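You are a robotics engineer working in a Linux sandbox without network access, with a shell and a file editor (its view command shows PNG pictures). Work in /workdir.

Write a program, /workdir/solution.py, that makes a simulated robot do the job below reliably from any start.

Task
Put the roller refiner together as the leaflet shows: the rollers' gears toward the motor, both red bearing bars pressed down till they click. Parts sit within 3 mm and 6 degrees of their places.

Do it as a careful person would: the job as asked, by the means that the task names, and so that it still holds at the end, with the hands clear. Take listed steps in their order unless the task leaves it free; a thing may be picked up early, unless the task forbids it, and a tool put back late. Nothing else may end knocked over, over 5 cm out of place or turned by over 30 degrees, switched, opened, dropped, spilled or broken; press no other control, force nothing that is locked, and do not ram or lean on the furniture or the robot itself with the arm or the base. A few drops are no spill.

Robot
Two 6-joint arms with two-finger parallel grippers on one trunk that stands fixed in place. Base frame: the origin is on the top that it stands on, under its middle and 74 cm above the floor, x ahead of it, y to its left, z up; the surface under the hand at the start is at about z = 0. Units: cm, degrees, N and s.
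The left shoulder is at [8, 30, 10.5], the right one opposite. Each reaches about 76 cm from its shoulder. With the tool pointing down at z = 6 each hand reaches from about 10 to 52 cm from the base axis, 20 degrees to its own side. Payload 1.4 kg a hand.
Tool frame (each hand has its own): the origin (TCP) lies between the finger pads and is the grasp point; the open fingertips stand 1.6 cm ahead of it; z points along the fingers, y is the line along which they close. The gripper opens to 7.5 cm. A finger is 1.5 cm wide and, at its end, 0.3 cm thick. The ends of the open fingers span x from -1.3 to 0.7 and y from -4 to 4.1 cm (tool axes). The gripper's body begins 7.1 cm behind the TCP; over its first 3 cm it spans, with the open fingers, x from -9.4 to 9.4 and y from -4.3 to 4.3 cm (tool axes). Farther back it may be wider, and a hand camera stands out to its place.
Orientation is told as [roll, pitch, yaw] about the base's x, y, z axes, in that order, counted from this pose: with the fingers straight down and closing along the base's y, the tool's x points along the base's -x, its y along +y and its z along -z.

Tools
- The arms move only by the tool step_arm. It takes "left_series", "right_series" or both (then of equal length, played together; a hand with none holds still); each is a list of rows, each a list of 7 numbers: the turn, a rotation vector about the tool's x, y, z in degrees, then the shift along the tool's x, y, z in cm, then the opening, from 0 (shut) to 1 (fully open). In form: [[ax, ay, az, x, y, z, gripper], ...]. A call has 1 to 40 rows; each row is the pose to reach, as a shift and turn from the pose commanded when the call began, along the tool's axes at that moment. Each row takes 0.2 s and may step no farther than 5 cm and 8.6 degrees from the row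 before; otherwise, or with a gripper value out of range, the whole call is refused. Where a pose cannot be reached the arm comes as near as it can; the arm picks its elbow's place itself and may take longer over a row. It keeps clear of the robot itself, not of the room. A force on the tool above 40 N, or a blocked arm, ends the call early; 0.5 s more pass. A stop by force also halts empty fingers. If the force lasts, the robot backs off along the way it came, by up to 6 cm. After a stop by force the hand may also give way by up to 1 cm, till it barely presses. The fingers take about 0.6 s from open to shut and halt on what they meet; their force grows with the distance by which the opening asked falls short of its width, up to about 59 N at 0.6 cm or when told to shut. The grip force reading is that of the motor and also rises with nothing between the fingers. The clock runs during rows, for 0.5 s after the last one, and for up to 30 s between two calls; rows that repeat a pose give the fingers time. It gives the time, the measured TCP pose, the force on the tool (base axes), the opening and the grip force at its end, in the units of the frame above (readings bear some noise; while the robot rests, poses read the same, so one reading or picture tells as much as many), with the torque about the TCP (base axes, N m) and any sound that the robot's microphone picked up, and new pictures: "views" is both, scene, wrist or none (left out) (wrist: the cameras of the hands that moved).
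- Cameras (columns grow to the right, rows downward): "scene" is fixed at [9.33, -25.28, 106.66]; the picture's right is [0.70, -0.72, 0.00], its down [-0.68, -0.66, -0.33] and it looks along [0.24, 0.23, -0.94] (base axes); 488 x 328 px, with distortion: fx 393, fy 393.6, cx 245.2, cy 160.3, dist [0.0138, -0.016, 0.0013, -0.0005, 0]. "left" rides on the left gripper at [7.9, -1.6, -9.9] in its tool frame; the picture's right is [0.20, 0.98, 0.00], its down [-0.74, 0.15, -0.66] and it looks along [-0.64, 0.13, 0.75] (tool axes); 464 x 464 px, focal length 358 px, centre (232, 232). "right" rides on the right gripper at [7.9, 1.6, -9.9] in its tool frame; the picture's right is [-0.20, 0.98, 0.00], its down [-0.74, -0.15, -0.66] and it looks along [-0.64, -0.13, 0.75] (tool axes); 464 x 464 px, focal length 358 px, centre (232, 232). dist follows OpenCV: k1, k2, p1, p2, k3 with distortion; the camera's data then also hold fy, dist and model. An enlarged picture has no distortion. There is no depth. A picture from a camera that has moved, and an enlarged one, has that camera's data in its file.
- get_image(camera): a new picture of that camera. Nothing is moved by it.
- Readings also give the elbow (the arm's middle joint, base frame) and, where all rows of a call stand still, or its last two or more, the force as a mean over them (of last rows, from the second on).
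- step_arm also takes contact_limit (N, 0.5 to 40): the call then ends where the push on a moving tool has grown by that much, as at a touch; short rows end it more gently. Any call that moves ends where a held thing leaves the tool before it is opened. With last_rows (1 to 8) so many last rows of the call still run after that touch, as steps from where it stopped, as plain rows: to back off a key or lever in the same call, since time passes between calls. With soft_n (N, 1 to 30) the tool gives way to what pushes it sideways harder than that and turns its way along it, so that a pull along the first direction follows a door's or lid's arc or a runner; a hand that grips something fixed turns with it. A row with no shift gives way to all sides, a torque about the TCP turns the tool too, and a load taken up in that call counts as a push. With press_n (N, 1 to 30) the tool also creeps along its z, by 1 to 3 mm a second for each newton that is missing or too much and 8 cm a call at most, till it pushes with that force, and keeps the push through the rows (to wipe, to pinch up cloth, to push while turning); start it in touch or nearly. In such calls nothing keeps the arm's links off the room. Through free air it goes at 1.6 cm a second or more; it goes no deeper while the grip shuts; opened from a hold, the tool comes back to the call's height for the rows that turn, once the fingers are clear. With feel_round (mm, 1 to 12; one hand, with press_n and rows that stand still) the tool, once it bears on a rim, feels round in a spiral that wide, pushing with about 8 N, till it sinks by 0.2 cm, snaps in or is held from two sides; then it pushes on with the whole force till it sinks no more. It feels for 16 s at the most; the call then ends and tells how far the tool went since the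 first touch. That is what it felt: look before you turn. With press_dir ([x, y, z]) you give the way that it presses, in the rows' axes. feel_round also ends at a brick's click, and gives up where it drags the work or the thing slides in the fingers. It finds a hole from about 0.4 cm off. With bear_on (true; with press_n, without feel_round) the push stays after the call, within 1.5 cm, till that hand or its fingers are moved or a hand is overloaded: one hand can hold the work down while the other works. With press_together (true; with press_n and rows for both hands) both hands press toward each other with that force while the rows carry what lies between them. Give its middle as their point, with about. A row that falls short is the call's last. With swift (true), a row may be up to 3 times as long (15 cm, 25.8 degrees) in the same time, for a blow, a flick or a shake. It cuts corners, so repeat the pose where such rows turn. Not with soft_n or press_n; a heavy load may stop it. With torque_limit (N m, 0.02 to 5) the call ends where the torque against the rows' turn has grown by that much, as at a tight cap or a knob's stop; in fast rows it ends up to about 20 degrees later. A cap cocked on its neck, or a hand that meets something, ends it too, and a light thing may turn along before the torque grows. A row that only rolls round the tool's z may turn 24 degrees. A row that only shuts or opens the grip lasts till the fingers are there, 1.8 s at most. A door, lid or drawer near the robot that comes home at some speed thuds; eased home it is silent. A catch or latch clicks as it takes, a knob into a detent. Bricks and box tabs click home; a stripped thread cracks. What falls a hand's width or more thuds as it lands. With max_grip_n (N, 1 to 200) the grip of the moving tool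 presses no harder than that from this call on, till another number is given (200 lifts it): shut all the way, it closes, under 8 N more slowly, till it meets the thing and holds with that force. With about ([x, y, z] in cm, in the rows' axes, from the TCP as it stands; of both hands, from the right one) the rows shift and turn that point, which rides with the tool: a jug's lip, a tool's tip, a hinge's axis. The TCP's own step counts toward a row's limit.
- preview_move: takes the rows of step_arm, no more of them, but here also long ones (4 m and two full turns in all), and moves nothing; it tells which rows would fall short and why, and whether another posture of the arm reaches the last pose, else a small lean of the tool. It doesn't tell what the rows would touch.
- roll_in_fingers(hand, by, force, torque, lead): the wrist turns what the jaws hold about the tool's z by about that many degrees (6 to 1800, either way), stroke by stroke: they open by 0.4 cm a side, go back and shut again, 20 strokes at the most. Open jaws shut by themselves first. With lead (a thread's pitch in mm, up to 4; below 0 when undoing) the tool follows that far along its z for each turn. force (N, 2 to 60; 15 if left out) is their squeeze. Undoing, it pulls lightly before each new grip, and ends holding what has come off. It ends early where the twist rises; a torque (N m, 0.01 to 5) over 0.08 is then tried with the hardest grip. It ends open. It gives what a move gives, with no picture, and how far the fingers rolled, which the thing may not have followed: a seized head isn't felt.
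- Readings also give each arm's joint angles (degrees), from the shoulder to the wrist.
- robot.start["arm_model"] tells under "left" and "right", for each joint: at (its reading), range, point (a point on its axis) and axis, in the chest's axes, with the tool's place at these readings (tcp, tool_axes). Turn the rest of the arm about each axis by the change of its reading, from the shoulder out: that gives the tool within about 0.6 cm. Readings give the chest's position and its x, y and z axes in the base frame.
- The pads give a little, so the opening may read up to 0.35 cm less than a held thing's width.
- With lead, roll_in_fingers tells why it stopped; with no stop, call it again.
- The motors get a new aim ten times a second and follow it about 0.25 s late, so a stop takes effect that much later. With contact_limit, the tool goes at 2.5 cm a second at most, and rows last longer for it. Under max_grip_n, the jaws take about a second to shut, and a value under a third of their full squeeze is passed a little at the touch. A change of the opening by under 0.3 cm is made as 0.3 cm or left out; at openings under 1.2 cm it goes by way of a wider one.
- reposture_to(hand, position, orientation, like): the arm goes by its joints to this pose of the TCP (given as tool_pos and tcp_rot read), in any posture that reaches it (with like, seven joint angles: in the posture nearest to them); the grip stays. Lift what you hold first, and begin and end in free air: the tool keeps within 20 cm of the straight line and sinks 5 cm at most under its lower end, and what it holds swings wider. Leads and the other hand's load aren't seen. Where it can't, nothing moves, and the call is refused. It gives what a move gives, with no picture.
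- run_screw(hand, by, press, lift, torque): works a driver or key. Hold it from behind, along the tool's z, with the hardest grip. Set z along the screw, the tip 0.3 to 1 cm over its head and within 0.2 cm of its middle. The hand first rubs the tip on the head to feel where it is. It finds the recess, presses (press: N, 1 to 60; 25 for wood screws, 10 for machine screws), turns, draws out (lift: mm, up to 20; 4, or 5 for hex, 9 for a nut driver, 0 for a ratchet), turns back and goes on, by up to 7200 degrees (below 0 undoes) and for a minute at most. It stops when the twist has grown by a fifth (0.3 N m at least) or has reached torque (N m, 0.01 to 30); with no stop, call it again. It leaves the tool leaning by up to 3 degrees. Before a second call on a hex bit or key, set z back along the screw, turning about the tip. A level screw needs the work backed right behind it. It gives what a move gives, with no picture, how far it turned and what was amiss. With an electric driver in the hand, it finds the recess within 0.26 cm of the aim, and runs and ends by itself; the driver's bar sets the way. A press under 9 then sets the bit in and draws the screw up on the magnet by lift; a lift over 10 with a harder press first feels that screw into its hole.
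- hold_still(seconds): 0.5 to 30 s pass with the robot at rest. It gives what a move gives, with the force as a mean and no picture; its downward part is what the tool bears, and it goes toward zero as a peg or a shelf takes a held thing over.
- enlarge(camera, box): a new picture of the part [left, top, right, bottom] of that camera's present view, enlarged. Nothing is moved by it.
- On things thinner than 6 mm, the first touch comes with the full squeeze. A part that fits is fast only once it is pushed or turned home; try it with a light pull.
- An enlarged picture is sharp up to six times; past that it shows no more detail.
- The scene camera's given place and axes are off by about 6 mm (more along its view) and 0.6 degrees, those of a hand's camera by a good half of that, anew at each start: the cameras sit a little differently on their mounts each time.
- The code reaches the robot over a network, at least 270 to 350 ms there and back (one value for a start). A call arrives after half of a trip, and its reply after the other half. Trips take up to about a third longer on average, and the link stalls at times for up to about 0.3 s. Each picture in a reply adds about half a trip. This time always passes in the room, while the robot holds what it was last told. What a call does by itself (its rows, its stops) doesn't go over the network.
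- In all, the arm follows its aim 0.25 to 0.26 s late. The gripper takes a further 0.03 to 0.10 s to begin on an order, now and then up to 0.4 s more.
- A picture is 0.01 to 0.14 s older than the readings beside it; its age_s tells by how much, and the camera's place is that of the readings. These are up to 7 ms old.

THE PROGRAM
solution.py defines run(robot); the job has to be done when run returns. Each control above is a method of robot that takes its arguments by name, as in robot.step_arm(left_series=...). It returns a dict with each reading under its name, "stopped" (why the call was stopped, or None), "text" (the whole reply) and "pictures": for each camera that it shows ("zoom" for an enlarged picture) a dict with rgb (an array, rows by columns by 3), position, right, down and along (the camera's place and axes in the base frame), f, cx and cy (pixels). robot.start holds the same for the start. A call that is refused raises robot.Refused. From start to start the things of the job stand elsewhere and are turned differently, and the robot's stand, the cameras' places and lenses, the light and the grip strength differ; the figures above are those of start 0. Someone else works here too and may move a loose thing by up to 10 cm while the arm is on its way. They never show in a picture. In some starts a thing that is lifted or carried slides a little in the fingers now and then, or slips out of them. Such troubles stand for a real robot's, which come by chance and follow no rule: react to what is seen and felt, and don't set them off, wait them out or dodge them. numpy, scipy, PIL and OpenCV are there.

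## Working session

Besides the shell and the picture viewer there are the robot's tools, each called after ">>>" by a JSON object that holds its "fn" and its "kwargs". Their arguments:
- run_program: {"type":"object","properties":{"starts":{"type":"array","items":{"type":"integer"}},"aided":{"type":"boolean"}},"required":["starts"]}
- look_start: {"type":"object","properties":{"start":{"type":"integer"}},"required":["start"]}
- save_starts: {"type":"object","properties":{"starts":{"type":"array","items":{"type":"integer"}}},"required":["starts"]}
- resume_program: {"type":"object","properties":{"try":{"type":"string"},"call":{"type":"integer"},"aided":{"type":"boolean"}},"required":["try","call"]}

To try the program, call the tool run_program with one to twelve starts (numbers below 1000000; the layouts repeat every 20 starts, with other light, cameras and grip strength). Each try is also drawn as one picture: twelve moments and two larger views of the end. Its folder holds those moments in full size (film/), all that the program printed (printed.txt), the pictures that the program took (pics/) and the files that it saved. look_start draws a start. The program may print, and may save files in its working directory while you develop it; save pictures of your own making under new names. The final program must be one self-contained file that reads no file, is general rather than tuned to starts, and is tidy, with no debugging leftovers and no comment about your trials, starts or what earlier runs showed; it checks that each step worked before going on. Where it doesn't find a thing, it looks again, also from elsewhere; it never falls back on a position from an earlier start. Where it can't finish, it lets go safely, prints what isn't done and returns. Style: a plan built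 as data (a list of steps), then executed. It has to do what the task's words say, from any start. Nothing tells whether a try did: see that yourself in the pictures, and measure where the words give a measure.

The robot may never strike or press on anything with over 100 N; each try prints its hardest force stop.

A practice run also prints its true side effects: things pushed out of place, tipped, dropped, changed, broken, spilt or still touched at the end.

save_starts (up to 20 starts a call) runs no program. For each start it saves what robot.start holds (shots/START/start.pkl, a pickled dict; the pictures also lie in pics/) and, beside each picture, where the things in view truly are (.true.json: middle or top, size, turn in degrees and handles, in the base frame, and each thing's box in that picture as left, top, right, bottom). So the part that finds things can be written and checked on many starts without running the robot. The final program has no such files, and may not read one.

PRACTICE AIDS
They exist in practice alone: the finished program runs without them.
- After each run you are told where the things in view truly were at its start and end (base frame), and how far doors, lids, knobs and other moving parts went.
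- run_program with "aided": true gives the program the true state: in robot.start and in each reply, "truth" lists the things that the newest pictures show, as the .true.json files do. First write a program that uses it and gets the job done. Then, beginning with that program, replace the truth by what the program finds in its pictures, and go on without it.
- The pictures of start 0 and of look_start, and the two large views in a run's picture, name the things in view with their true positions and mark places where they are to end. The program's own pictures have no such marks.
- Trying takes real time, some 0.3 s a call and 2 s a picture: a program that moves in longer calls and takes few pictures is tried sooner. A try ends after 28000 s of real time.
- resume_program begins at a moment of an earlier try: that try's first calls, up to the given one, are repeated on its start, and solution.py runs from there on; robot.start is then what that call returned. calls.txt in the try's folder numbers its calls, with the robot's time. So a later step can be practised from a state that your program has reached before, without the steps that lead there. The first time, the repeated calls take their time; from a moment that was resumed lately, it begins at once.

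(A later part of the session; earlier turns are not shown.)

```bash
cd /workdir && cat dev/src/60_* dev/src/65_* 
```

```text
# ---------------------------------------------------------------- the cell

TABLE = Shape([(box((-15, 80), (-100, 70), (-20, 0)), "table")], gap=20)
POLE = Shape([(lathe(Z, (0, 0), [(0, 4.5), (7, 4.5)], 12), "black"),
              (lathe(Z, (0, 0), [(7, 3), (90, 3)], 8), "black")], gap=1)
# The arms' feet, and the room round them that the robot keeps its hands out of.
MOUNTS, KEEP_OUT = (
    Shape([(solid, "black") for y in (-30, 30) for solid in (
        lathe(Z, (6, y), [(0, 5 + d), (14 + d, 5 + d)], 12),
        prism(Z, (0, 0.6 + d), rounded((2.2 - d, 9.8 + d), (y - 10.2 - d, y + 10.2 + d), d + 0.1, 2)))], gap=1)
    for d in (0, 2))
# The room that the leaflet takes up behind its foot, where its place is known and where it isn't.
LEAFLET, BACKDROP = (Shape([(prism(Y, (-y, y), [(-1.2, -1), (13.6, 28), (40, 28), (40, -1)]), "paper")], gap=2)
                     for y in (25, 40))
ENVELOPE = Shape([(box((-5.2, 5.2), (-7, 7), (0, PIN_TOP)), "cream"),
                  (box((-6, 12.2), (-11.3, 10), (0, 8.3)), "cream")], gap=2)
LOOSE_TOP = 6.3
PARKED = np.array([35, -25, 95, 70, 0, 0.0])
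LINK_BALLS = 12


class Cell:
    """The robot's surroundings, as far as they are known, and safe ways through them."""

    def __init__(self, robot):
        self.robot, self.random = robot, np.random.default_rng(0)
        self.arms = [Arm(robot, "left"), Arm(robot, "right")]
        self.refiner, self.leaflet = None, (BACKDROP, shift(x=45))
        self.parts, self.shunned = [], collections.Counter()

    def other(self, arm):
        return self.arms[arm is self.arms[0]]

    def holder(self):
        return next((arm for arm in self.arms if arm.load), None)

    def seated(self, seat):
        return next((part for part in self.parts if part.seat is seat), None)

    def lying(self, without=None):
        return [(part.kind.shape, part.pose) for part in self.parts
                if part is not without and part.pose is not None]

    def scenery(self, without=None):
        """What may hide a part from a camera."""
        return ([(REFINER, self.refiner), (BOARD, shift(z=-0.3) @ self.refiner),
                 (POLE, np.eye(4)), (MOUNTS, np.eye(4))] + self.lying(without))

    def obstacles(self, without=None):
        """What a hand must not touch. The supports lie a little low, as the fingertips may graze them."""
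        return self.scenery(without) + [(TABLE, shift(z=-0.3)), (KEEP_OUT, np.eye(4)), self.leaflet]

    def zones(self):
        """What an arm keeps out of when it travels."""
        if self.refiner is None:
            return [(TABLE, shift(z=12.5)), self.leaflet]
        tall = [(shape, T) for shape, T in self.lying() if carry(T, shape.corners)[:, Z].max() > LOOSE_TOP]
        return [(TABLE, shift(z=LOOSE_TOP)), self.leaflet, (ENVELOPE, self.refiner)] + tall

    def gaps(self, arm, postures, only_links=False):
        """For each posture, the gap from the arm to each thing that it must not touch, itself included."""
        centres, radii = arm.balls(postures)
        last = LINK_BALLS if only_links else len(radii)
        spans = norm(centres[:, LINK_BALLS:, None] - centres[:, None, :4], axis=-1) - radii[:4]
        columns = [spans.min(2) - radii[LINK_BALLS:], (MOUNTS.distance(centres, 8) - radii)[:, 4:last]]
        columns += [(shape.distance(carry(inv(T), centres), 8) - radii)[:, 2:last]
                    for shape, T in self.zones() + [(TABLE, np.eye(4)), (POLE, np.eye(4))]]
        return np.stack([column.min(1) for column in columns], axis=1)

    def route(self, arm, goal):
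        """Postures that lead to a goal. The margin may be less only near both ends."""
        others, other_radii = self.other(arm).balls(self.other(arm).q)

        def gaps(postures):
            centres, radii = arm.balls(postures)
            spans = (cdist(centres.reshape(-1, 3), others) - other_radii).min(1)
            return np.c_[self.gaps(arm, postures), (spans.reshape(centres.shape[:2]) - radii).min(1)]

        def free(postures):
            away = cdist(arm.tool(postures)[:, :3, 3], end_tools)
            needed = np.minimum((end_gaps + 0.3 * away[..., None]).min(1), margin) - 0.2
            return (gaps(postures) > needed).all(1) & (slack(postures) >= min(slack(ends).min(), 0) - 1)

        def open_way(a, b):
            return free(np.linspace(a, b, int(np.abs(a - b).max() / 1.5) + 2)).all()

        if slack(goal) < 0:
            raise NoWay(f"the {arm.name} arm doesn't reach there")
        ends, margin = np.array([arm.q, goal]), 2.5
        end_gaps, end_tools = gaps(ends), arm.tool(ends)[:, :3, 3]
        if open_way(*ends):
            return ends[1:]
        above = arm.solve(shift(z=np.arange(2, 16, 2))[:, None] @ arm.tool(ends)).reshape(-1, 6)
        for count, margin in ((150, 2.5), (600, 2.5), (1200, 2.2), (1200, 1.7)):
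            mix = self.random.choice([0, 0, 0.3, 0.5, 0.7, 1, 1], (count, 1))
            scatter = self.random.normal(size=(count, 6)) * self.random.choice([3, 6, 12, 30], (count, 1))
            nodes = ends[0] + mix * (ends[1] - ends[0]) + scatter + [0, -5, 0, 0, 0, 0]
            nodes = np.vstack([nodes, above[slack(above) > 0]])
            nodes = np.vstack([ends, nodes[free(nodes)]])
            lengths = cdist(nodes, nodes, w=[1, 1, 1, 0.5, 0.5, 0.2]) ** 1.2 + 15
            checked = {}
            while len(checked) < count:
                before = dijkstra(lengths, indices=1, return_predecessors=True)[1]
                if before[0] < 0:
                    break
                chain = [0]
                while chain[-1] != 1:
                    chain.append(before[chain[-1]])
                for a, b in zip(chain, chain[1:]):
                    if (a, b) not in checked:
                        checked[a, b] = open_way(nodes[a], nodes[b])
                    if not checked[a, b]:
                        lengths[a, b] = lengths[b, a] = 0
                        break
                else:
                    return nodes[chain[1:]]
        raise NoWay(f"the {arm.name} arm finds no free way")

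    def travel(self, arm, goal):
        arm.sweep(self.route(arm, goal))

    def park(self, arm):
        goal = PARKED * [arm.side, 1, 1, 1, 1, 1]
        if np.abs(arm.q - goal).max() > 3:
            self.travel(arm, goal)

    def viewpoints(self, arm, target, distances, count, slant=0.5, spread=1):
        """Safe postures in which the camera sees a point beside the fingers."""
        def basis(z, hint):
            x = unit(np.cross(hint, z))
            return np.stack([x, np.cross(z, x), z], axis=-1)

        random = self.random
        line = unit(np.c_[random.normal(size=(count, 2)) * slant, -np.ones(count)])
        ray = unit((0, -0.34, 1) + spread * random.uniform(-1, 1, (count, 3)) * (0.25, 0.08, 0))
        R = basis(line, random.normal(size=(count, 3))) @ np.swapaxes(basis(ray, (0, 1, 0)), 1, 2)
        postures = arm.solve(pose(R, target - line * random.uniform(*distances, (count, 1))) @ inv(arm.mount))
        postures = postures[slack(postures) > 2][:count // 20]
        return postures[self.gaps(arm, postures).min(1) > 3] if len(postures) else postures

    def in_sight(self, arm, postures, points):
        """For each posture, which points the camera sees well, past the fingers."""
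        cameras = arm.tool(postures) @ arm.mount
        local = carry(inv(cameras), points)
        pixels = local[..., :2] / np.maximum(local[..., 2:], 1) * FOCAL + IMAGE / 2
        free = sample(cv2.erode(free_pixels(arm.mount, arm.opening), np.ones((13, 13)), borderValue=0), pixels)
        distance = norm(local, axis=-1)
        steep = cameras[:, None, Z, 3] - points[:, Z] > 0.6 * distance
        seen = (free > 0.5) & (local[..., 2] > 5) & steep & (distance < 56)
        walls = [(POLE, np.eye(4)), (MOUNTS, np.eye(4))]
        walls += [] if self.refiner is None else [(ENVELOPE, self.refiner)]
        for row, camera in zip(seen, cameras):
            row[row] = ~hidden_by(walls, camera[:3, 3], points[row])
        return seen

    def picture(self, arm):
        other = self.other(arm)
        return View(arm, self.robot.get_image(camera=arm.name)["pictures"][arm.name], hand(other.tool(), other.opening))

    def picture_from(self, arm, posture):
        """A list of the one view from there; it is empty where the arm finds no way."""
        try:
            self.travel(arm, posture)
        except NoWay:
            return []
        return [self.picture(arm)]

    def look_at(self, arm, target, distances, count):
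        """Views of a point from postures that differ as much as they can."""
        self.park(self.other(arm))
        postures = self.viewpoints(arm, target, distances, 5000)
        if not len(postures):
            return []
        chosen, views = [postures[cdist(postures, [arm.q]).argmin()]], []
        while len(chosen) < count:
            chosen.append(postures[cdist(postures, chosen).min(1).argmax()])
        while chosen:
            views += self.picture_from(arm, chosen.pop(cdist(chosen, [arm.q]).argmin()))
        return views

    def watch(self, holder, tools, shape, T):
        """Takes the other arm, clear of the holder's way, to where it adds most to the holder's view.

        Gives a list of that arm, which is empty where it finds no such place.
        """
        def cost(q):
            other = sureness(Eye(arm, q, hand(tools[0], holder.opening)))
            return np.diag(np.linalg.inv(own + other)) @ weights

        def sureness(eye):
            return np.linalg.inv(eye.doubt(shape, T, centre, self.scenery())
                                 + eye.doubt(REFINER, self.refiner, centre, self.lying() + [(shape, T)]))

        arm, centre, path = self.other(holder), carry(T, [shape.middle])[0], holder.solve(tools)
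        own, weights = sureness(Eye(holder, path[0])), [0.003, 0.003, 0.008, 1, 1, 0.3]
        others, other_radii = holder.balls(path)
        for margin in (4, 3.5, 3, 3, 3):
            postures = self.viewpoints(arm, centre - (0, 0, 1.5), (19, 36), 40000, slant=1, spread=1.6)
            centres, radii = arm.balls(postures)
            free = [(cdist(own_balls, others.reshape(-1, 3)) - np.tile(other_radii, len(path))
                     - radii[:, None]).min() > margin for own_balls in centres]
            for q in sorted(postures[np.array(free, bool)][:120], key=cost)[:6]:
                with contextlib.suppress(NoWay):
                    self.travel(arm, q)
                    return [arm]
        return []

    def scan(self, points, times):
        """Takes pictures until each point was seen so many times, as far as the arms can."""
        views, wanted = [], np.full(len(points), times)
        for arm in sorted(self.arms, key=lambda arm: -arm.side * points[:, Y].mean()):
            own = (points[:, Y] * arm.side >= 0) & (wanted > 0)
            if own.sum() <= len(points) / 10:
                continue
            self.park(self.other(arm))
            targets = points[own][self.random.choice(own.sum(), 24)]
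            postures = np.vstack([self.viewpoints(arm, target, (28, 45), 1000) for target in targets])
            if not len(postures):
                continue
            seen = self.in_sight(arm, postures, points) & (points[:, Y] * arm.side > -8)
            eyes = (arm.tool(postures) @ arm.mount)[:, :3, 3]
            while True:
                worth = seen @ wanted ** 2 / (1 + np.abs(postures - arm.q).max(1) / 400)
                best = np.argmax(worth)
                if worth[best] < min(5, len(points) / 10):
                    break
                for view in self.picture_from(arm, postures[best]):
                    views.append(view)
                    wanted = np.maximum(wanted - seen[best], 0)
                seen[norm(eyes - eyes[best], axis=1) < 7] = False
        return views


def work_area():
    """Points on the table where parts may lie."""
    points = box(np.arange(2, 60, 4), np.arange(-66, 48, 4), [1])
    reach = np.hypot(points[:, X] - 6, np.abs(points[:, Y]) - 30)
    return points[(reach > 9) & (reach < 62) & (POLE.distance(points) > 2)]


# ---------------------------------------------------------- finding things

SURE, LIKELY, FAINT = 10, 5.5, 4


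def survey(cell):
    """Calibrates the cameras and arms on the refiner, and finds the leaflet and the parts."""
    cell.refiner = None
    for arm in cell.arms:
        arm.resync(arm.solve(shift(z=2) @ arm.tool()))
        cell.park(arm)
    views = cell.scan(work_area(), 2)
    guesses = find_board(views)
    target = np.mean([carry(T, [REFINER.middle])[0] for T in guesses], axis=0)
    close = [view for arm in cell.arms[::-1] for view in cell.look_at(arm, target, (24, 36), 5)]
    views += close
    for arm in cell.arms:
        calibrate_mount(arm, [view for view in views if view.arm is arm])
    for reach in (70, 20):
        for view in close:
            view.update()
        fits, guess = max((([sight_refiner(view, T, reach) for view in close], T) for T in guesses),
                          key=lambda entry: sum(fit.score for fit in entry[0]))
        sightings = [(view, inv(view.camera) @ fit.pose) for view, fit in zip(close, fits) if fit.score > 0.25]
        if min(sum(view.arm is arm for view, _ in sightings) for arm in cell.arms) < 3:
            raise Setback("the refiner isn't seen well")
        guesses = [calibrate(cell.arms, sightings, guess)]
    for view in views:
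        view.update()
    cell.refiner, foot = guesses[0], find_leaflet(views, guesses[0])
    cell.leaflet = (BACKDROP, cell.refiner @ shift(x=18.5)) if foot is None else (LEAFLET, foot)
    cell.parts = [Part(kind) for kind in (ROLLER, ROLLER, ROLLER, BAR, BAR, HOPPER, PAN, CHUTE)]
    for part in cell.parts:
        part.pose = spot(cell, part, views)


def nearest_first(cell, point):
    return cell.arms if point[Y] > 0 else cell.arms[::-1]


def places_for(cell, part, views):
    """Where a part may lie, each with the height that it would rest at: as it last did, on the table, on top."""
    kind, others = part.kind, cell.scenery(part)[2:]
    if part.last is not None:
        yield carry(part.last, [kind.patch])[0], carry(part.last, kind.shape.corners)[:, Z].min()
    table = grid((-4, cell.refiner[X, 3] + 25), (-72, 54), 0.5, 3.5 if kind is ROLLER else 1.8)
    on_top = grid(*(cell.refiner[:2, 3:] + (-16, 16)), 0.5, WALL_TOP + 2)
    for area, floor, count in ((table, 0.7, 8), (on_top, WALL_TOP + 0.7, 2)):
        for place in itertools.islice(patches(kind, views, area, others), count):
            yield place, floor


def spot(cell, part, views):
    """The pose of a part, or None. Where the views leave a doubt, a closer look decides."""
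    kind, others, doubtful = part.kind, cell.scenery(part), []
    for place, floor in places_for(cell, part, views):
        fit = recognise(kind, place, floor, views, others)
        if fit.worth > SURE:
            return fit.pose
        if fit.worth > FAINT / 2:
            doubtful.append((fit, floor))
    for fit, floor in sorted(doubtful, key=lambda entry: -entry[0].worth)[:3]:
        place = carry(fit.pose, [kind.patch])[0]
        close = next(filter(None, (cell.look_at(arm, place, (22, 30), 2) for arm in nearest_first(cell, place))), [])
        fit = recognise(kind, place, floor, views + close, others)
        if fit.worth > LIKELY:
            return fit.pose
    return None


def find(cell, part):
    """Looks for a lost part round where it last was, and then everywhere."""
    area = work_area()
    near = [] if part.last is None else [area[norm(area[:, :2] - part.last[:2, 3], axis=1) < 15]]
    for points in near + [area]:
        if part.pose is None and len(points):
            part.pose = spot(cell, part, cell.scan(points, 2))


def lose(part, T):
    part.pose, part.seat, part.last = None, None, T


def sight_part(views, part, T, others):
    """The fit of a part that the last of some close views should show about at a pose."""
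    turns = pose(p=T[:3, 3]) @ spin(Z, np.array([0, -5, 5])) @ pose(T[:3, :3])
    fit = sight(views[-1], part.kind.shape, turns, 30, leeway(2, 0.3), others)
    if len(views) > 1:
        both = max((track(views, part.kind.shape, guess, leeway(2, 0.3), others) for guess in (T, fit.pose)),
                   key=lambda fit: fit.worth)
        return both if both.score > 0.7 * fit.score else fit
    return fit


def refit(views, shape, guesses, others):
    """Fits a part near the first guess; a looser fit counts only where the views clearly favour it."""
    near = track(views, shape, guesses[0], leeway(0.8, 0.12), others, 6)
    far = max((track(views, shape, T, leeway(2.5, 0.35), others, 14) for T in guesses), key=lambda fit: fit.worth)
    return far if far.worth > near.worth + 0.5 else near


def slid(view, part, hold):
    """The poses that best suit a held part in its own hand's view, had it slid between the pads."""
    pad = shift(z=TIP - PAD)
    x, z, pitch = box(np.linspace(-1.4, 1.4, 5), np.linspace(0, 2.1, 4), np.arange(-24, 25, 4)).T
    poses = view.tool @ pad @ spin(Y, pitch) @ shift(x, 0, z) @ inv(hold @ pad)
    return [T for _, T in view.search(part.kind.shape, poses, 12)[:3]]


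def seat_error(kind, T, seat):
    """How far a pose is beside and off the height of a seat, and the angle to the nearest alike pose."""
    error = np.subtract(*carry(np.array([T, seat]), [kind.shape.middle])[:, 0])
    return np.array([norm(error[:2]), abs(error[Z]), apart(seat @ kind.alike, T)[1].min()])


def is_in(kind, T, seat):
    return (seat_error(kind, T, seat) < (*kind.play, 4.5)).all()


def anchored(cell, views):
    """The views that show the refiner, with their cameras placed by it."""
    result, loads = [], [load for arm in cell.arms for load in arm.solids()[4:]]
    for view in views:
        fit = sight_refiner(view, cell.refiner, 25, cell.lying() + loads)
        if fit.worth > LIKELY:
            view.place(cell.refiner @ inv(fit.pose) @ view.camera)
            view.slip = 0.4
            result.append(view)
    return result


def gauge(cell, part, views, guesses):
    """The fit of a part on or over the refiner, from poses that are unsure along the first view."""
    if not views:
        return Fit(guesses[0])
    ray = unit(guesses[-1][:3, 3] - views[0].camera[:3, 3])
    guesses = guesses + [shift(*depth * ray) @ guesses[-1] for depth in (-0.5, 0.5)]
    return refit(views, part.kind.shape, guesses, cell.scenery(part))


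def sits(cell, part, seat, eyes=()):
    """Whether a part that lies about at a seat is in it. Where there is a doubt, more views decide."""
    goal, views = cell.refiner @ seat, anchored(cell, map(cell.picture, eyes))
    middle = carry(goal, [part.kind.shape.middle])[0]
    for arm in [None] + nearest_first(cell, middle):
        if arm:
            views += anchored(cell, cell.look_at(arm, middle, (20, 28), 2))
        fit = gauge(cell, part, views, [part.pose])
        if len(views) > 1 and fit.worth > FAINT and is_in(part.kind, fit.pose, goal):
            part.pose, part.seat = goal, seat
            return True
    lose(part, goal)
    if fit.worth > LIKELY:
        part.pose = fit.pose
    return False
```

```bash
cd /workdir && cat dev/src/70_* dev/src/90_*
```

```text
# ---------------------------------------------------------- choosing grips

CLEAR_HEIGHT, MEETING_BACK, HAND_OVER_COST, SET_DOWN_COST = 13.5, 6.0, 8, 50


def back_off(tool):
    """The tool's pose when it has backed out along its own axis, clear of what lies about."""
    distance = (CLEAR_HEIGHT - tool[..., Z, 3]) / np.maximum(-tool[..., Z, Z], 0.5)
    return tool @ shift(z=-np.clip(distance, 2.5, 7.5))


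def openings(grip):
    return np.unique(np.clip(grip.width + np.array([0.8, 1.4, 2.4]), 1.3, FULL_OPENING))[::-1]


def cost_of_room(degrees):
    return np.where(degrees > 1.5, (np.maximum(12 - degrees, 0) / 7) ** 2, np.inf)


def cost_of_gap(gap):
    return (max(0.8 - gap, 0) / 0.3) ** 2 if gap > 0.05 else np.inf


@dataclass
class Stance:
    """How a hand stands at a site: which of the part's alike poses it takes, and how wide it opens."""
    cost: float = np.inf
    pose: np.ndarray = None
    opening: float = 0.0


class Site:
    """A pose of a part, at which a hand is to take it up or set it down, straight up or down."""

    def __init__(self, cell, part, T):
        self.cell, self.shape = cell, part.kind.shape
        self.poses, self.obstacles = T @ part.kind.alike, cell.obstacles(part)
        on_refiner = ENVELOPE.distance(carry(inv(cell.refiner) @ T, self.shape.points)).min() < 0
        clear = BOARD_TOP + PIN_TOP + 1.2 if on_refiner else LOOSE_TOP + 1.2
        self.lift = max(clear - carry(T, self.shape.corners)[:, Z].min(), 2)
        self.stance = functools.cache(self.stance)

    def postures(self, arm, tools):
        return arm.solve(np.array([tools, back_off(tools), shift(z=self.lift) @ tools]))

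    def strain(self, arm, grip):
        """What the arm's limits, the hand's lean and reaching over the part cost, for each alike pose."""
        tools = self.poses @ grip.tool
        lean = np.degrees(np.arccos(np.clip(-tools[:, Z, Z], -1, 1)))
        beyond = np.maximum(arm.side * (self.poses - tools)[:, Y, 3] - 4, 0)
        return cost_of_room(slack(self.postures(arm, tools)).min(0)) + (lean / 50) ** 2 + beyond / 3

    def stance(self, arm, grip):
        best, strain = Stance(), self.strain(arm, grip)
        for k in np.argsort(strain):
            if strain[k] >= best.cost:
                break
            tool = self.poses[k] @ grip.tool
            gap = clearance(hand(tool, grip.width), self.obstacles, 0.8)
            if strain[k] + cost_of_gap(gap) >= best.cost:
                continue
            for height in (1.5, self.lift / 2, self.lift):
                gap = clearance(hand(shift(z=height) @ tool, grip.width), self.obstacles, gap)
            gap = min(gap, self.cell.gaps(arm, self.postures(arm, tool), only_links=True).min() / 2)
            way_in = between(tool, back_off(tool), [0, 0.15, 0.5, 1])
            for opening in openings(grip):
                if strain[k] + cost_of_gap(gap) >= best.cost:
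                    break
                hands = [solid for T in way_in for solid in hand(T, opening)]
                least = clearance(hands, self.obstacles + [(self.shape, self.poses[k])], gap)
                if strain[k] + cost_of_gap(least) < best.cost:
                    best = Stance(strain[k] + cost_of_gap(least), self.poses[k], opening)
        return best

    def options(self, arm, grips):
        """The grips that work here, as (cost, grip), the best first."""
        costs = [(grip.cost + self.cell.shunned[arm, grip] + self.stance(arm, grip).cost, grip) for grip in grips]
        return sorted((entry for entry in costs if entry[0] < np.inf), key=lambda entry: entry[0])


def seat_site(cell, part, seat):
    return Site(cell, part, shift(z=0.2) @ cell.refiner @ seat)


def free_site(cell, arm):
    """A free spot on the table or the board for an arm's load, near where both arms reach; or None."""
    part, shape, scenery = arm.load, arm.load.kind.shape, cell.scenery()
    spots = cell.random.uniform((12, -45, 0), (38, 45, 360), (1500, 3))
    for (x, y, yaw), (rest, _) in itertools.product(sorted(spots, key=lambda s: norm(s[:2] - (17, 0))), part.kind.rests):
        T = shift(x, y, -carry(rest, shape.corners)[:, Z].min()) @ spin(Z, yaw) @ rest
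        if BOARD.distance(carry(inv(cell.refiner) @ T, shape.points)).min() < 0.5:
            T = shift(z=BOARD_TOP) @ T
        if clearance([(shape, T)], scenery[:1] + scenery[2:], 3) >= 3 and clearance([(shape, T)], scenery[1:2]) > 0.2:
            site = Site(cell, part, T)
            if site.stance(arm, arm.hold).cost < 12:
                return site
    return None


@dataclass
class Meeting:
    """Where the giving arm holds a part out, and how the other takes it."""
    cost: float = np.inf
    posture: np.ndarray = None
    grip: Grip = None
    tool: np.ndarray = None


@functools.cache
def meeting_postures(cell, arm):
    """Postures in which an arm can hold a part out in front of the trunk, and what they cost."""
    count = 40000
    tools = pose(Rotation.random(count, cell.random).as_matrix(),
                 cell.random.uniform((15, -16, 14), (32, 16, 26), (count, 3)))
    postures = arm.solve(np.array([tools, tools @ shift(z=-MEETING_BACK)]))
    room = slack(postures).min(0)
    keep = np.flatnonzero(room > 5)
    keep = keep[np.minimum(*(cell.gaps(arm, q[keep]).min(1) for q in postures)) > 3]
    return postures[0, keep], cost_of_room(room[keep]) + tools[keep, Z, 3] / 20


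def plan_meeting(cell, giver, hold, kind, options):
    """The best hand-over from a hold to one of the other arm's (cost, grip) options."""
    taker, best = cell.other(giver), Meeting()
    postures, posture_costs = meeting_postures(cell, giver)
    posture_costs = posture_costs + cell.random.uniform(0, 0.3, len(postures))
    held_out = giver.tool(postures) @ inv(hold.tool)
    backs = shift(z=-np.array([0, 1.5, 3.5, MEETING_BACK]))
    for (cost, grip), alike in itertools.product(options, kind.alike):
        if cost + 1.5 >= best.cost:
            break
        tool = alike @ grip.tool
        taking = [solid for T in tool @ backs for solid in hand(T, openings(grip)[0])]
        leaving = [solid for T in hold.tool @ backs for solid in hand(T, openings(hold)[0])]
        gap = clearance(hand(tool, grip.width), leaving, 2)
        cost += cost_of_gap(clearance(hand(hold.tool, hold.width), taking, gap) / 2.5) if gap > 0.3 else np.inf
        if cost + 1 >= best.cost:
            continue
        reached = taker.solve(held_out @ tool @ backs[[0, -1], None])
        costs = cost + posture_costs + cost_of_room(slack(reached).min(0))
        for k in np.argsort(costs)[:40]:
            if costs[k] >= best.cost:
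                break
            (a, a_radii), (b, b_radii) = giver.balls(postures[k]), taker.balls(reached[0, k])
            spans = cdist(a, b) - a_radii[:, None] - b_radii
            if min(spans[:LINK_BALLS].min(), spans[:, :LINK_BALLS].min(), cell.gaps(taker, reached[:, k]).min()) > 3:
                best = Meeting(costs[k], postures[k], grip, tool)
    return best


@dataclass
class Pick:
    cost: float = np.inf
    part: Part = None
    arm: Arm = None
    grip: Grip = None
    site: Site = None


def plan_pick(cell, part, seat):
    """The arm and grip with which to pick a part up: to seat it, else to pass it on, else to lay it elsewhere."""
    kind, lying, site, best = part.kind, Site(cell, part, part.pose), seat_site(cell, part, seat), Pick()
    pairs = [(grip.cost + cell.shunned[arm, grip], arm, grip) for arm in cell.arms for grip in kind.grips]
    bounds = [cost + lying.strain(arm, grip).min() + site.strain(arm, grip).min() for cost, arm, grip in pairs]
    for k in np.argsort(bounds):
        cost, arm, grip = pairs[k]
        if bounds[k] < best.cost and cost + site.stance(arm, grip).cost < best.cost:
            cost += site.stance(arm, grip).cost + lying.stance(arm, grip).cost
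            if cost < best.cost:
                best = Pick(cost, part, arm, grip, lying)
    if best.cost > HAND_OVER_COST + 3:
        picks = [(cost + HAND_OVER_COST, arm, grip) for arm in cell.arms for cost, grip in lying.options(arm, kind.grips)]
        for cost, arm, grip in sorted(picks, key=lambda entry: entry[0]):
            if cost + 2 < best.cost:
                options = site.options(cell.other(arm), kind.grips)
                cost += min(plan_meeting(cell, arm, grip, kind, options).cost, SET_DOWN_COST)
                if cost < best.cost:
                    best = Pick(cost, part, arm, grip, lying)
    return best


def clear_hands(cell):
    for arm in cell.arms:
        cell.park(arm)


# -------------------------------------------------------------------- plan

ACROSS = spin(Z, 90)
BACK_BAR, FRONT_BAR = (shift(x=x, z=WALL_TOP) @ ACROSS for x in (WALL_X, -WALL_X))
PLAN = [
    ("look over the table", survey, ()),
    ("set the pan between the walls", fit_part, (PAN, shift(z=1.3) @ ACROSS)),
    ("lay a roller into the slots on the chute's side", fit_part, (ROLLER, shift(y=-SLOT_PITCH, z=5.6))),
    ("lay a roller into the middle slots", fit_part, (ROLLER, shift(z=5.6))),
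    ("lay a roller into the last slots", fit_part, (ROLLER, shift(y=SLOT_PITCH, z=5.6))),
    ("set a bar on the motor's wall", fit_part, (BAR, BACK_BAR)),
    ("press that bar till it clicks", click_bar, (BACK_BAR,)),
    ("set a bar on the front wall", fit_part, (BAR, FRONT_BAR)),
    ("press that bar till it clicks", click_bar, (FRONT_BAR,)),
    ("set the hopper on the tall pins", fit_part, (HOPPER, shift(y=SLOT_PITCH / 2, z=7.75) @ ACROSS)),
    ("set the chute on the low pins", fit_part, (CHUTE, shift(y=-9.2, z=4.6) @ inv(ACROSS))),
    ("take the hands away", clear_hands, ()),
]
ATTEMPTS = 10


def carry_out(cell, action, arguments):
    """Does a step, trying again after each setback; tells whether it is done."""
    for attempt in range(ATTEMPTS):
        try:
            if attempt:
                recover(cell)
            action(cell, *arguments)
            return True
        except (Setback, cell.robot.Refused) as setback:
            print("  setback:", setback)
    return False


def run(robot):
    cell = Cell(robot)
    for k, (text, action, arguments) in enumerate(PLAN):
        print("Step:", text)
        if not carry_out(cell, action, arguments):
            for action in (recover, set_down, clear_hands):
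                carry_out(cell, action, ())
            print("Not done:", "; ".join(step[0] for step in PLAN[k:]))
            return
    print("The refiner is put together.")
```

```bash
cd /workdir && cat dev/src/80_*; cat dev/devrun.py; cat tmp/t18.py
```

```text
# ------------------------------------------------------------------ skills

HOVER = 2.6
SEARCH = [(0, 0), (0, 0), (0.2, 0), (-0.2, 0), (0, 0.2), (0, -0.2)]
CLICK_FORCES = (20, 27, 33)


def close_in(cell, arm, part, T, grip):
    """Steers an open hand onto a part by its camera, from where it stands backed off, and shuts it."""
    arm.way_out, lying, views, others = arm.tool(), part.pose is not None, [], cell.scenery(part)
    for tolerance in (0.25, 0.1):
        views.append(cell.picture(arm))
        views[-1].slip = 0.6
        fit = sight_part(views, part, T, others)
        distance, angle = apart(T, fit.pose, grip.tool[:3, 3])
        if fit.worth < (FAINT if distance < 0.7 else LIKELY):
            lose(part, T)
            raise Setback(f"the {part.kind.name} isn't where it was")
        T = fit.pose
        if lying:
            part.pose = T
            if distance > 1.2 or angle > 8:
                raise Setback(f"the {part.kind.name} lies a little differently")
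        arm.settle(T @ grip.tool @ shift(z=-HOVER), tolerance)
    arm.approach(T @ grip.tool)
    opening, hold = arm.jaws, inv(T) @ arm.tool()
    arm.set_jaws(0)
    view = cell.picture(arm)
    fit = refit([view], part.kind.shape, [view.tool @ inv(centred(hold, grip))], others)
    if not arm.grips(grip.width) or fit.worth < FAINT:
        arm.set_jaws(opening)
        raise Setback(f"the fingers didn't close on the {part.kind.name} as they should")
    arm.load, arm.hold = part, Grip(inv(fit.pose) @ view.tool, grip.width)
    part.pose, part.seat, part.tries = None, None, 0


def centred(hold, grip):
    """A hold after the pads have pulled the part into their middle and in line with them."""
    off = inv(grip.tool) @ hold
    return grip.tool @ shift(off[X, 3], 0, off[Z, 3]) @ spin(Y, turn_of(off)[Y])


def check_hold(cell, arm):
    """Looks whether the load has slid in the fingers."""
    view, part = cell.picture(arm), arm.load
    if not arm.grips(arm.hold.width):
        raise Setback(f"the {part.kind.name} has slipped")
    guesses = [view.tool @ inv(arm.hold.tool)] + slid(view, part, arm.hold.tool)
    fit = refit([view], part.kind.shape, guesses, cell.scenery())
    if fit.worth > FAINT:
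        arm.hold = Grip(inv(fit.pose) @ view.tool, arm.hold.width)


def pick_up(cell, pick):
    part, arm, grip, stance = pick.part, pick.arm, pick.grip, pick.site.stance(pick.arm, pick.grip)
    cell.park(cell.other(arm))
    arm.jaws, part.pose = stance.opening, stance.pose
    cell.shunned[arm, grip] += 1
    cell.travel(arm, arm.solve(back_off(part.pose @ grip.tool)))
    close_in(cell, arm, part, part.pose, grip)
    cell.shunned[arm, grip] -= 1
    arm.way_out = shift(z=pick.site.lift) @ arm.tool()
    arm.withdraw()
    check_hold(cell, arm)


def hand_over(cell, giver, meeting):
    """Passes a part to the other hand."""
    part, taker, grip = giver.load, cell.other(giver), Grip(meeting.tool, meeting.grip.width)
    cell.park(taker)
    cell.shunned[taker, meeting.grip] += 1
    cell.travel(giver, meeting.posture)
    check_hold(cell, giver)
    T, taker.jaws = giver.tool() @ inv(giver.hold.tool), openings(grip)[0]
    cell.travel(taker, taker.solve(T @ grip.tool @ shift(z=-MEETING_BACK)))
    close_in(cell, taker, part, T, grip)
    cell.shunned[taker, meeting.grip] -= 1
    giver.load, giver.way_out, taker.way_out = None, giver.tool() @ shift(z=-MEETING_BACK), None
    giver.relax()
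    giver.set_jaws(openings(giver.hold)[0])
    giver.withdraw()
    cell.park(giver)
    check_hold(cell, taker)


class Insertion:
    """Lowers a held part onto its seat, gate by gate, as the cameras of both arms see it."""

    def __init__(self, cell, arm, site):
        self.cell, self.arm, self.part, self.kind, self.lift = cell, arm, arm.load, arm.load.kind, site.lift
        self.stance, self.hold = site.stance(arm, arm.hold), arm.hold.tool
        self.seat, self.eyes, self.worth = shift(z=-0.2) @ self.stance.pose, [arm], np.inf

    def tool_at(self, height, aside=(0, 0)):
        return shift(*aside, height) @ self.seat @ self.hold

    def measure(self):
        """The part's pose. The hold is reckoned from it, which takes in what the arm reads wrongly."""
        cell, arm = self.cell, self.arm
        views = anchored(cell, map(cell.picture, self.eyes))
        T, own = arm.tool() @ inv(self.hold), [view for view in views if view.arm is arm]
        fit = gauge(cell, self.part, views, [T] + [view.tool @ inv(arm.hold.tool) for view in own])
        if own and fit.worth < 0.8 * self.worth:
            fit = gauge(cell, self.part, views, [fit.pose] + slid(own[0], self.part, arm.hold.tool)[::-1])
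        if fit.worth < FAINT:
            if self.worth == np.inf:
                raise Setback(f"the {self.kind.name} isn't seen well over the refiner")
            return T
        self.hold, self.worth, before = inv(fit.pose) @ arm.tool(), fit.worth, arm.hold
        for view in own:
            arm.hold = Grip(inv(fit.pose) @ view.tool, before.width)
        if (np.array(apart(before.tool, arm.hold.tool)) > (1, 7)).any():
            raise Setback(f"the {self.kind.name} has slid in the fingers")
        return fit.pose

    def offsets(self, tool):
        """How far the part's corners are from where a pose of the tool would have them."""
        corners = carry(inv(self.hold), self.kind.shape.corners)
        return carry(self.arm.tool(), corners) - carry(tool, corners)

    def line_up(self, height, aside):
        for _ in range(3):
            self.measure()
            off = np.abs(self.offsets(self.tool_at(height, aside)) * (1, 1, 0.4)).max()
            if off > 0.1:
                self.arm.settle(self.tool_at(height, aside), 0.06)
            if off < 0.4:
                return

    def lower(self, high, low, aside):
        """Lines the part up and goes down in short steps; tells whether nothing held it up."""
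        self.line_up(high, aside)
        self.arm.way_out = self.tool_at(self.lift)
        for height in np.linspace(high, low, int((high - low) / 1.1) + 2)[1:]:
            self.arm.approach(self.tool_at(height, aside))
            if self.offsets(self.tool_at(height))[:, Z].max() > 0.5:
                return False
        return True

    def pass_gate(self, high, low):
        """Gets from one height to the next; where the part is held up, tries a little to the side."""
        for aside in SEARCH:
            if self.lower(high, low, aside):
                return
            self.arm.approach(self.tool_at(high))
        raise Setback(f"the {self.kind.name} doesn't go in")

    def land(self, high):
        """Sets the part down from the last gate; where it drifts off the middle, tries against the drift."""
        for aside in SEARCH:
            for share in (0.6, 0.7, 0.8, 1):
                self.lower(high, -0.3, aside)
                T = self.measure()
                beside, above, _ = seat_error(self.kind, T, self.seat)
                if is_in(self.kind, T, self.seat) and beside < share * self.kind.play[0]:
                    return
                self.arm.approach(self.tool_at(high))
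                if above > self.kind.play[1]:
                    break
                aside = aside - 0.6 * np.clip((T - self.seat)[:2, 3], -0.3, 0.3)
        raise Setback(f"the {self.kind.name} doesn't go in")

    def run(self):
        cell, arm, gates = self.cell, self.arm, self.kind.gates
        cell.park(cell.other(arm))
        cell.travel(arm, arm.solve(self.tool_at(self.lift)))
        arm.settle(self.tool_at(self.lift), 0.3)
        way = [self.tool_at(gates[0]), self.tool_at(self.lift), self.tool_at(0), back_off(self.tool_at(0))]
        self.eyes += cell.watch(arm, np.array(way), self.kind.shape, shift(z=gates[0]) @ self.seat)
        for high, low in zip((self.lift, *gates), gates):
            self.pass_gate(high, low)
        self.land(gates[-1])


def let_go(arm, T, opening):
    """Leaves the load at the pose where it rests, and backs out."""
    arm.load.pose, arm.load, arm.way_out = T, None, back_off(arm.tool())
    arm.relax()
    arm.set_jaws(opening)
    arm.withdraw()


def set_down(cell):
    """Lays what a hand holds on a free spot."""
    arm = cell.holder()
    if arm:
        site = free_site(cell, arm)
        if site is None:
            raise Setback(f"there is no free spot for the {arm.load.kind.name}")
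        stance = site.stance(arm, arm.hold)
        cell.park(cell.other(arm))
        arm.way_out = None
        cell.travel(arm, arm.solve(shift(z=site.lift) @ stance.pose @ arm.hold.tool))
        check_hold(cell, arm)
        arm.way_out = arm.tool()
        arm.approach(shift(z=-0.2) @ stance.pose @ arm.hold.tool)
        let_go(arm, stance.pose, stance.opening)


def recover(cell):
    """Brings the arms into free air, and notes a part that has left the fingers."""
    for arm in cell.arms:
        if arm.load and arm.opening < max(arm.hold.width - 0.45, 0.08):
            lose(arm.load, arm.tool() @ inv(arm.hold.tool))
            arm.load = None
        arm.relax()
        if not arm.load and arm.jaws == 0:
            arm.set_jaws(arm.opening + 1.5)
        arm.withdraw()
        arm.resync(arm.q)


def fetch(cell, parts, seat):
    """Picks up the one of some parts that is easiest to bring to a seat."""
    pick = min((plan_pick(cell, part, seat) for part in parts), key=lambda pick: pick.cost)
    if pick.arm is None:
        for part in parts:
            lose(part, part.pose)
        raise Setback(f"there is no way to grip the {parts[0].kind.name}")
    pick_up(cell, pick)


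def seat_load(cell, seat):
    """Sets the held part into its seat, with the other hand if that one does it better."""
    arm = cell.holder()
    part, site, meeting = arm.load, seat_site(cell, arm.load, seat), Meeting()
    if site.stance(arm, arm.hold).cost > HAND_OVER_COST + 12:
        meeting = plan_meeting(cell, arm, arm.hold, part.kind, site.options(cell.other(arm), part.kind.grips))
    if meeting.cost < site.stance(arm, arm.hold).cost:
        hand_over(cell, arm, meeting)
        arm = cell.other(arm)
    part.tries += 1
    if site.stance(arm, arm.hold).pose is None or part.tries > 3:
        set_down(cell)
        raise Setback(f"the {part.kind.name} needs a new grip")
    insertion = Insertion(cell, arm, site)
    insertion.run()
    let_go(arm, insertion.seat, insertion.stance.opening)
    if not sits(cell, part, seat, insertion.eyes):
        raise Setback(f"the {part.kind.name} doesn't sit right")


def fit_part(cell, kind, seat):
    """Gets a part of that kind into a seat, unless one is there already."""
    if cell.seated(seat):
        return
    if not cell.holder():
        parts = [part for part in cell.parts if part.kind is kind and part.seat is None]
        for part in parts:
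            find(cell, part)
        parts = [part for part in parts if part.pose is not None]
        for part in parts:
            if (seat_error(kind, part.pose, cell.refiner @ seat) < (1, 1, 10)).all() and sits(cell, part, seat):
                return
        if not parts or any(part.pose is None for part in parts):
            raise Setback(f"the {kind.name} isn't to be seen")
        fetch(cell, parts, seat)
    seat_load(cell, seat)


def click_bar(cell, seat):
    """Presses on the middle of a bar with shut fingertips, harder each time, till it clicks."""
    fit_part(cell, BAR, seat)
    bar = cell.seated(seat)
    site = Site(cell, bar, bar.pose)
    options = [(cost, arm, grip) for arm in cell.arms for cost, grip in site.options(arm, PRESSES)]
    if not options:
        raise Setback("there is no way to press the bar")
    _, arm, grip = min(options, key=lambda option: option[0])
    tool, clicks = site.stance(arm, grip).pose @ grip.tool, arm.clicks
    cell.shunned[arm, grip] += 1
    cell.park(cell.other(arm))
    arm.jaws = 0
    cell.travel(arm, arm.solve(back_off(tool)))
    arm.way_out = arm.tool()
    arm.settle(shift(z=0.5) @ tool, 0.2)
    for view in anchored(cell, [cell.picture(arm)]):
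        tool = arm.tool() @ inv(view.tool) @ tool
    arm.settle(shift(z=0.3) @ tool, 0.1)
    arm.approach(shift(z=-0.7) @ tool)
    arm.relax()
    for force in CLICK_FORCES:
        if arm.clicks == clicks:
            arm.push(force)
    arm.withdraw()
    if arm.clicks == clicks:
        bars = sum(part.kind is BAR and part.seat is not None for part in cell.parts)
        if not sits(cell, bar, seat, [arm]) or sum(arm.clicks for arm in cell.arms) < bars:
            raise Setback("the bar hasn't clicked")
"""dev instrumentation: runs main with a trace (trace.txt) and records of the fits (log.pkl)"""
import sys,time,traceback,functools,builtins,pickle
import numpy as np, wrap
np.set_printoptions(precision=2,suppress=True,linewidth=220)
def shapes(m):
    d={k:v for k,v in vars(m).items() if isinstance(v,m.Shape)};d.update({k:v.shape for k,v in vars(m).items() if isinstance(v,m.Kind)});d['F-1']=m.FINGERS[-1];d['F1']=m.FINGERS[1];return d
def run(robot,m,body=None):
    r=wrap.Logger(robot);tr=open('trace.txt','w');recs=[];N={id(v):k for k,v in shapes(m).items()};state={'depth':0}
    def say(*a):builtins.print(f'[{len(r.log)-1}]',*a,file=tr,flush=True)
    def both(*a):builtins.print(*a);say('##',*a)
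    m.print=both
    pic=m.Cell.picture
    def picture(c,arm):
        v=pic(c,arm);v.index=len(r.log)-1;state['cell']=c;return v
    m.Cell.picture=picture
    track=m.track;last=[]
    def track2(views,shape,T,freedom,others=(),reach=8,**k):
        f=track(views,shape,T,freedom,others,reach,**k);last.append((f,views,shape,T,others));return f
    m.track=track2
    def rec(tag,f,views,shape,T,others):
        recs.append(dict(tag=tag,views=[(v.index,v.arm.name,v.camera,v.arm.mount,v.opening,[(N[id(s)],P) for s,P in v.blinds],v.slip) for v in views],shape=N[id(shape)],guess=T,pose=f.pose,score=f.score,worth=f.worth,others=[(N[id(s)],P) for s,P in others]))
        cam=views[0].camera if views else np.eye(4);d=m.carry(f.pose,[shape.middle])[0]-m.carry(T,[shape.middle])[0]
        say(f'   fit#{len(recs)-1} {tag} {N[id(shape)]} score {f.score:.2f}/{f.weakest:.2f} worth {f.worth:.1f} moved',d,m.turn_of(f.pose@m.inv(T)).round(1))
    def fitted(name):
        g=getattr(m,name)
        def h(*a,**k):
            top=state['depth']==0;state['depth']+=1
            if top:last.clear()
            out=None
            try:out=g(*a,**k);return out
            finally:
                state['depth']-=1
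                if top and last:
                    same=[x for x in last if x[0] is out] or [max(last,key=lambda x:x[0].worth)];b=same[0];rec(name,b[0],b[1],b[2],last[0][3],b[4])
        setattr(m,name,h)
    for n in('sight_refiner','sight_part','refit','gauge','recognise'):fitted(n)
    def mover(name):
        g=getattr(m.Arm,name)
        def h(a,T,*x,**k):
            d0=m.apart(a.tool(),T)[0];top=not state.get('in');state['in']=True;n0=len(r.log)
            try:g(a,T,*x,**k)
            finally:
                if top:state['in']=False;say(f'  {a.name[0]} {name}{len(r.log)-n0} {d0:.2f} to',T[:3,3],'err',a.tool()[:3,3]-T[:3,3],f'{m.apart(a.tool(),T)[1]:.2f}deg F',a.force.round(),*(['sag',a.sag] if name=='settle' else []))
        setattr(m.Arm,name,h)
    mover('approach');mover('settle')
    NAMES={'roller':'refiner roller','bar':'bearing bar','hopper':'feed hopper','pan':'drip pan','chute':'take-off chute'}
    def truth_of(kind,p):
        c=state['cell'];L=r.log[-1][2].get('truth',[])
        R=state['R']=[t for t in L if t['name']=='roller refiner'] or state.get('R');P=[t for t in L if t['name']==NAMES[kind.name]]
        if not R or not P:return ''
        Tr=m.shift(*R[0]['centre'][:2])@m.spin(2,R[0]['yaw']+90)@m.shift(-3.1,.6,.9);f=lambda t:m.carry(m.inv(Tr),[t['centre']])[0]
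        t=min(P,key=lambda t:m.norm(f(t)-p));return f"true {f(t)} yaw {t['yaw']-R[0]['yaw']:.0f} tilt {t['tilt']}"
    g0=m.gauge
    def gauge(c,part,views,T):
        f=g0(c,part,views,T);P=m.inv(c.refiner)@f.pose;p=m.carry(P,[part.kind.shape.middle])[0]
        say('      at',p,f'yaw {np.degrees(np.arctan2(P[1,0],P[0,0])):.1f} up',np.degrees(P[2,:2]).round(1),truth_of(part.kind,p));return f
    m.gauge=gauge
    g1=m.refit;KIND={id(v.shape):v for v in vars(m).values() if isinstance(v,m.Kind)}
    def refit(views,shape,*a):
        top=state['depth']==0;f=g1(views,shape,*a)
        if top:
            P=m.inv(state['cell'].refiner)@f.pose;p=m.carry(P,[shape.middle])[0];h=m.carry(m.inv(views[0].tool)@f.pose,[shape.middle])[0]
            say('      at',p,f'yaw {np.degrees(np.arctan2(P[1,0],P[0,0])):.1f} up',np.degrees(P[2,:2]).round(1),truth_of(KIND[id(shape)],p),'inhand',h)
        return f
    m.refit=refit
    def traced(obj,name,fmt):
        g=getattr(obj,name)
        def h(*a,**k):
            t=time.process_time();out=g(*a,**k);say(name,fmt(out,*a),f'{time.process_time()-t:.1f}s');return out
        setattr(obj,name,h)
    traced(m.Cell,'travel',lambda o,c,a,q:f'{a.name} to {a.tool(q)[:3,3]} qerr {a.q-q}')
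    traced(m.Cell,'watch',lambda o,c,a,*x:f'{len(o)} camera {(c.other(a).tool()@c.other(a).mount)[:3,3]-c.refiner[:3,3]} own {(a.tool()@a.mount)[:3,3]-c.refiner[:3,3]}')
    traced(m.Arm,'set_jaws',lambda o,a,w:f'{a.name} {w:.2f} -> {a.opening:.2f}')
    traced(m,'plan_pick',lambda o,*a:f'{o.cost:.1f} {o.arm.name} g{o.part.kind.grips.index(o.grip)} open {o.site.stance(o.arm,o.grip).opening:.1f} part {o.part.pose[:3,3]}' if o.arm else 'none')
    traced(m.Arm,'push',lambda o,a,f:f'{a.name} {f} clicks {a.clicks} at {a.tool()[:3,3]} lean {np.degrees(np.arccos(-a.tool()[2,2])):.0f}')
    traced(m,'sits',lambda o,c,p,*a:f'{p.kind.name} {o}')
    traced(m,'spot',lambda o,c,p,*a:f'{p.kind.name} {o is not None and o[:3,3]}')
    traced(m,'set_down',lambda o,*a:'')
    traced(m,'hand_over',lambda o,c,g,me:f'{g.name} cost {me.cost:.1f}')
    try:(body or m.run)(r)
    except Exception:both(traceback.format_exc())
    finally:
        c=state.get('cell')
        r.save(recs=recs,cell=c and dict(refiner=c.refiner,leaflet=(N[id(c.leaflet[0])],c.leaflet[1]),arms=[(a.offset,a.base_error,a.mount) for a in c.arms]))
from data import *
KN={'refiner roller':m.ROLLER,'bearing bar':m.BAR,'feed hopper':m.HOPPER,'drip pan':m.PAN,'take-off chute':m.CHUTE}
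from main import shift,spin,X,Y,Z
SEATS=[x[2] for x in m.PLAN if len(x[2])==2]
def desc(kind,g):
    p=m.carry(g.tool,[(0,0,m.TIP-m.PAD)])[0];return f'g{kind.grips.index(g)} w{g.width} at{p.round(1)} z{g.tool[:3,2].round(1)}'
def setup(s):
    import os
    c,V,C,truth=loadc(s);f=f'tmp/leaf{s}.pkl'
    if not os.path.exists(f):pickle.dump(m.find_leaflet(V+C,c.refiner),open(f,'wb'))
    c.leaflet=(m.LEAFLET,pickle.load(open(f,'rb')))
    c.parts=[m.Part(KN[n],T) for n,T in pickle.load(open(f'tmp/parts{s}.pkl','rb'))]
    return c
lean=lambda T:round(np.degrees(np.arccos(-T[2,2])))
if __name__=='__main__':
  for s in map(int,sys.argv[1:]):
    c=setup(s);print('start',s)
    for kind,seat in SEATS:
      for rep in range(3):
        t=time.time();pk=min((m.plan_pick(c,p,seat) for p in c.parts if p.kind is kind and p.seat is None),key=lambda p:p.cost)
        part=pk.part or [p for p in c.parts if p.kind is kind and p.seat is None][0];site=m.seat_site(c,part,seat)
        if pk.arm is None:print('  ',kind.name,'FAIL');break
        arm,g,st,cost=pk.arm,pk.grip,pk.site.stance(pk.arm,pk.grip),pk.cost;se=site.stance(arm,g)
        line=f'  {kind.name:6} {arm.name[0]} {cost:.1f} {desc(kind,g)} pick {st.cost:.1f} o{st.opening:.1f} l{lean(st.pose@g.tool)}';part.pose=None
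        if se.cost>m.HAND_OVER_COST+12:
            me=m.plan_meeting(c,arm,g,kind,site.options(c.other(arm),kind.grips))
            if me.cost<se.cost:
                line+=f' MEET {me.cost:.1f} {desc(kind,me.grip)}';arm,g=c.other(arm),me.grip;se=site.stance(arm,g)
        arm.load,arm.hold,arm.opening=part,g,g.width
        if se.pose is None:
            fs=m.free_site(c,arm);part.pose=fs.stance(arm,g).pose;print(line,'SETDOWN',part.pose[:3,3],f'{time.time()-t:.1f}s');arm.load=None;arm.opening=7.5;continue
        line+=f' seat {se.cost:.1f} o{se.opening:.1f} l{lean(se.pose@g.tool)} {time.time()-t:.1f}s'
        arm.load=None;arm.opening=7.5;part.seat=seat;part.pose=c.refiner@seat
        if kind is m.BAR:
            site=m.Site(c,part,part.pose);o=min([(cost,a,g) for a in c.arms for cost,g in site.options(a,m.PRESSES)],key=lambda x:x[0],default=None)
            line+=f' PRESS {o[0]:.1f} {o[1].name[0]} l{lean(site.stance(o[1],o[2]).pose@o[2].tool)}' if o else ' NOPRESS'
        print(line,flush=True);break
      part.seat=seat;part.pose=c.refiner@seat
```

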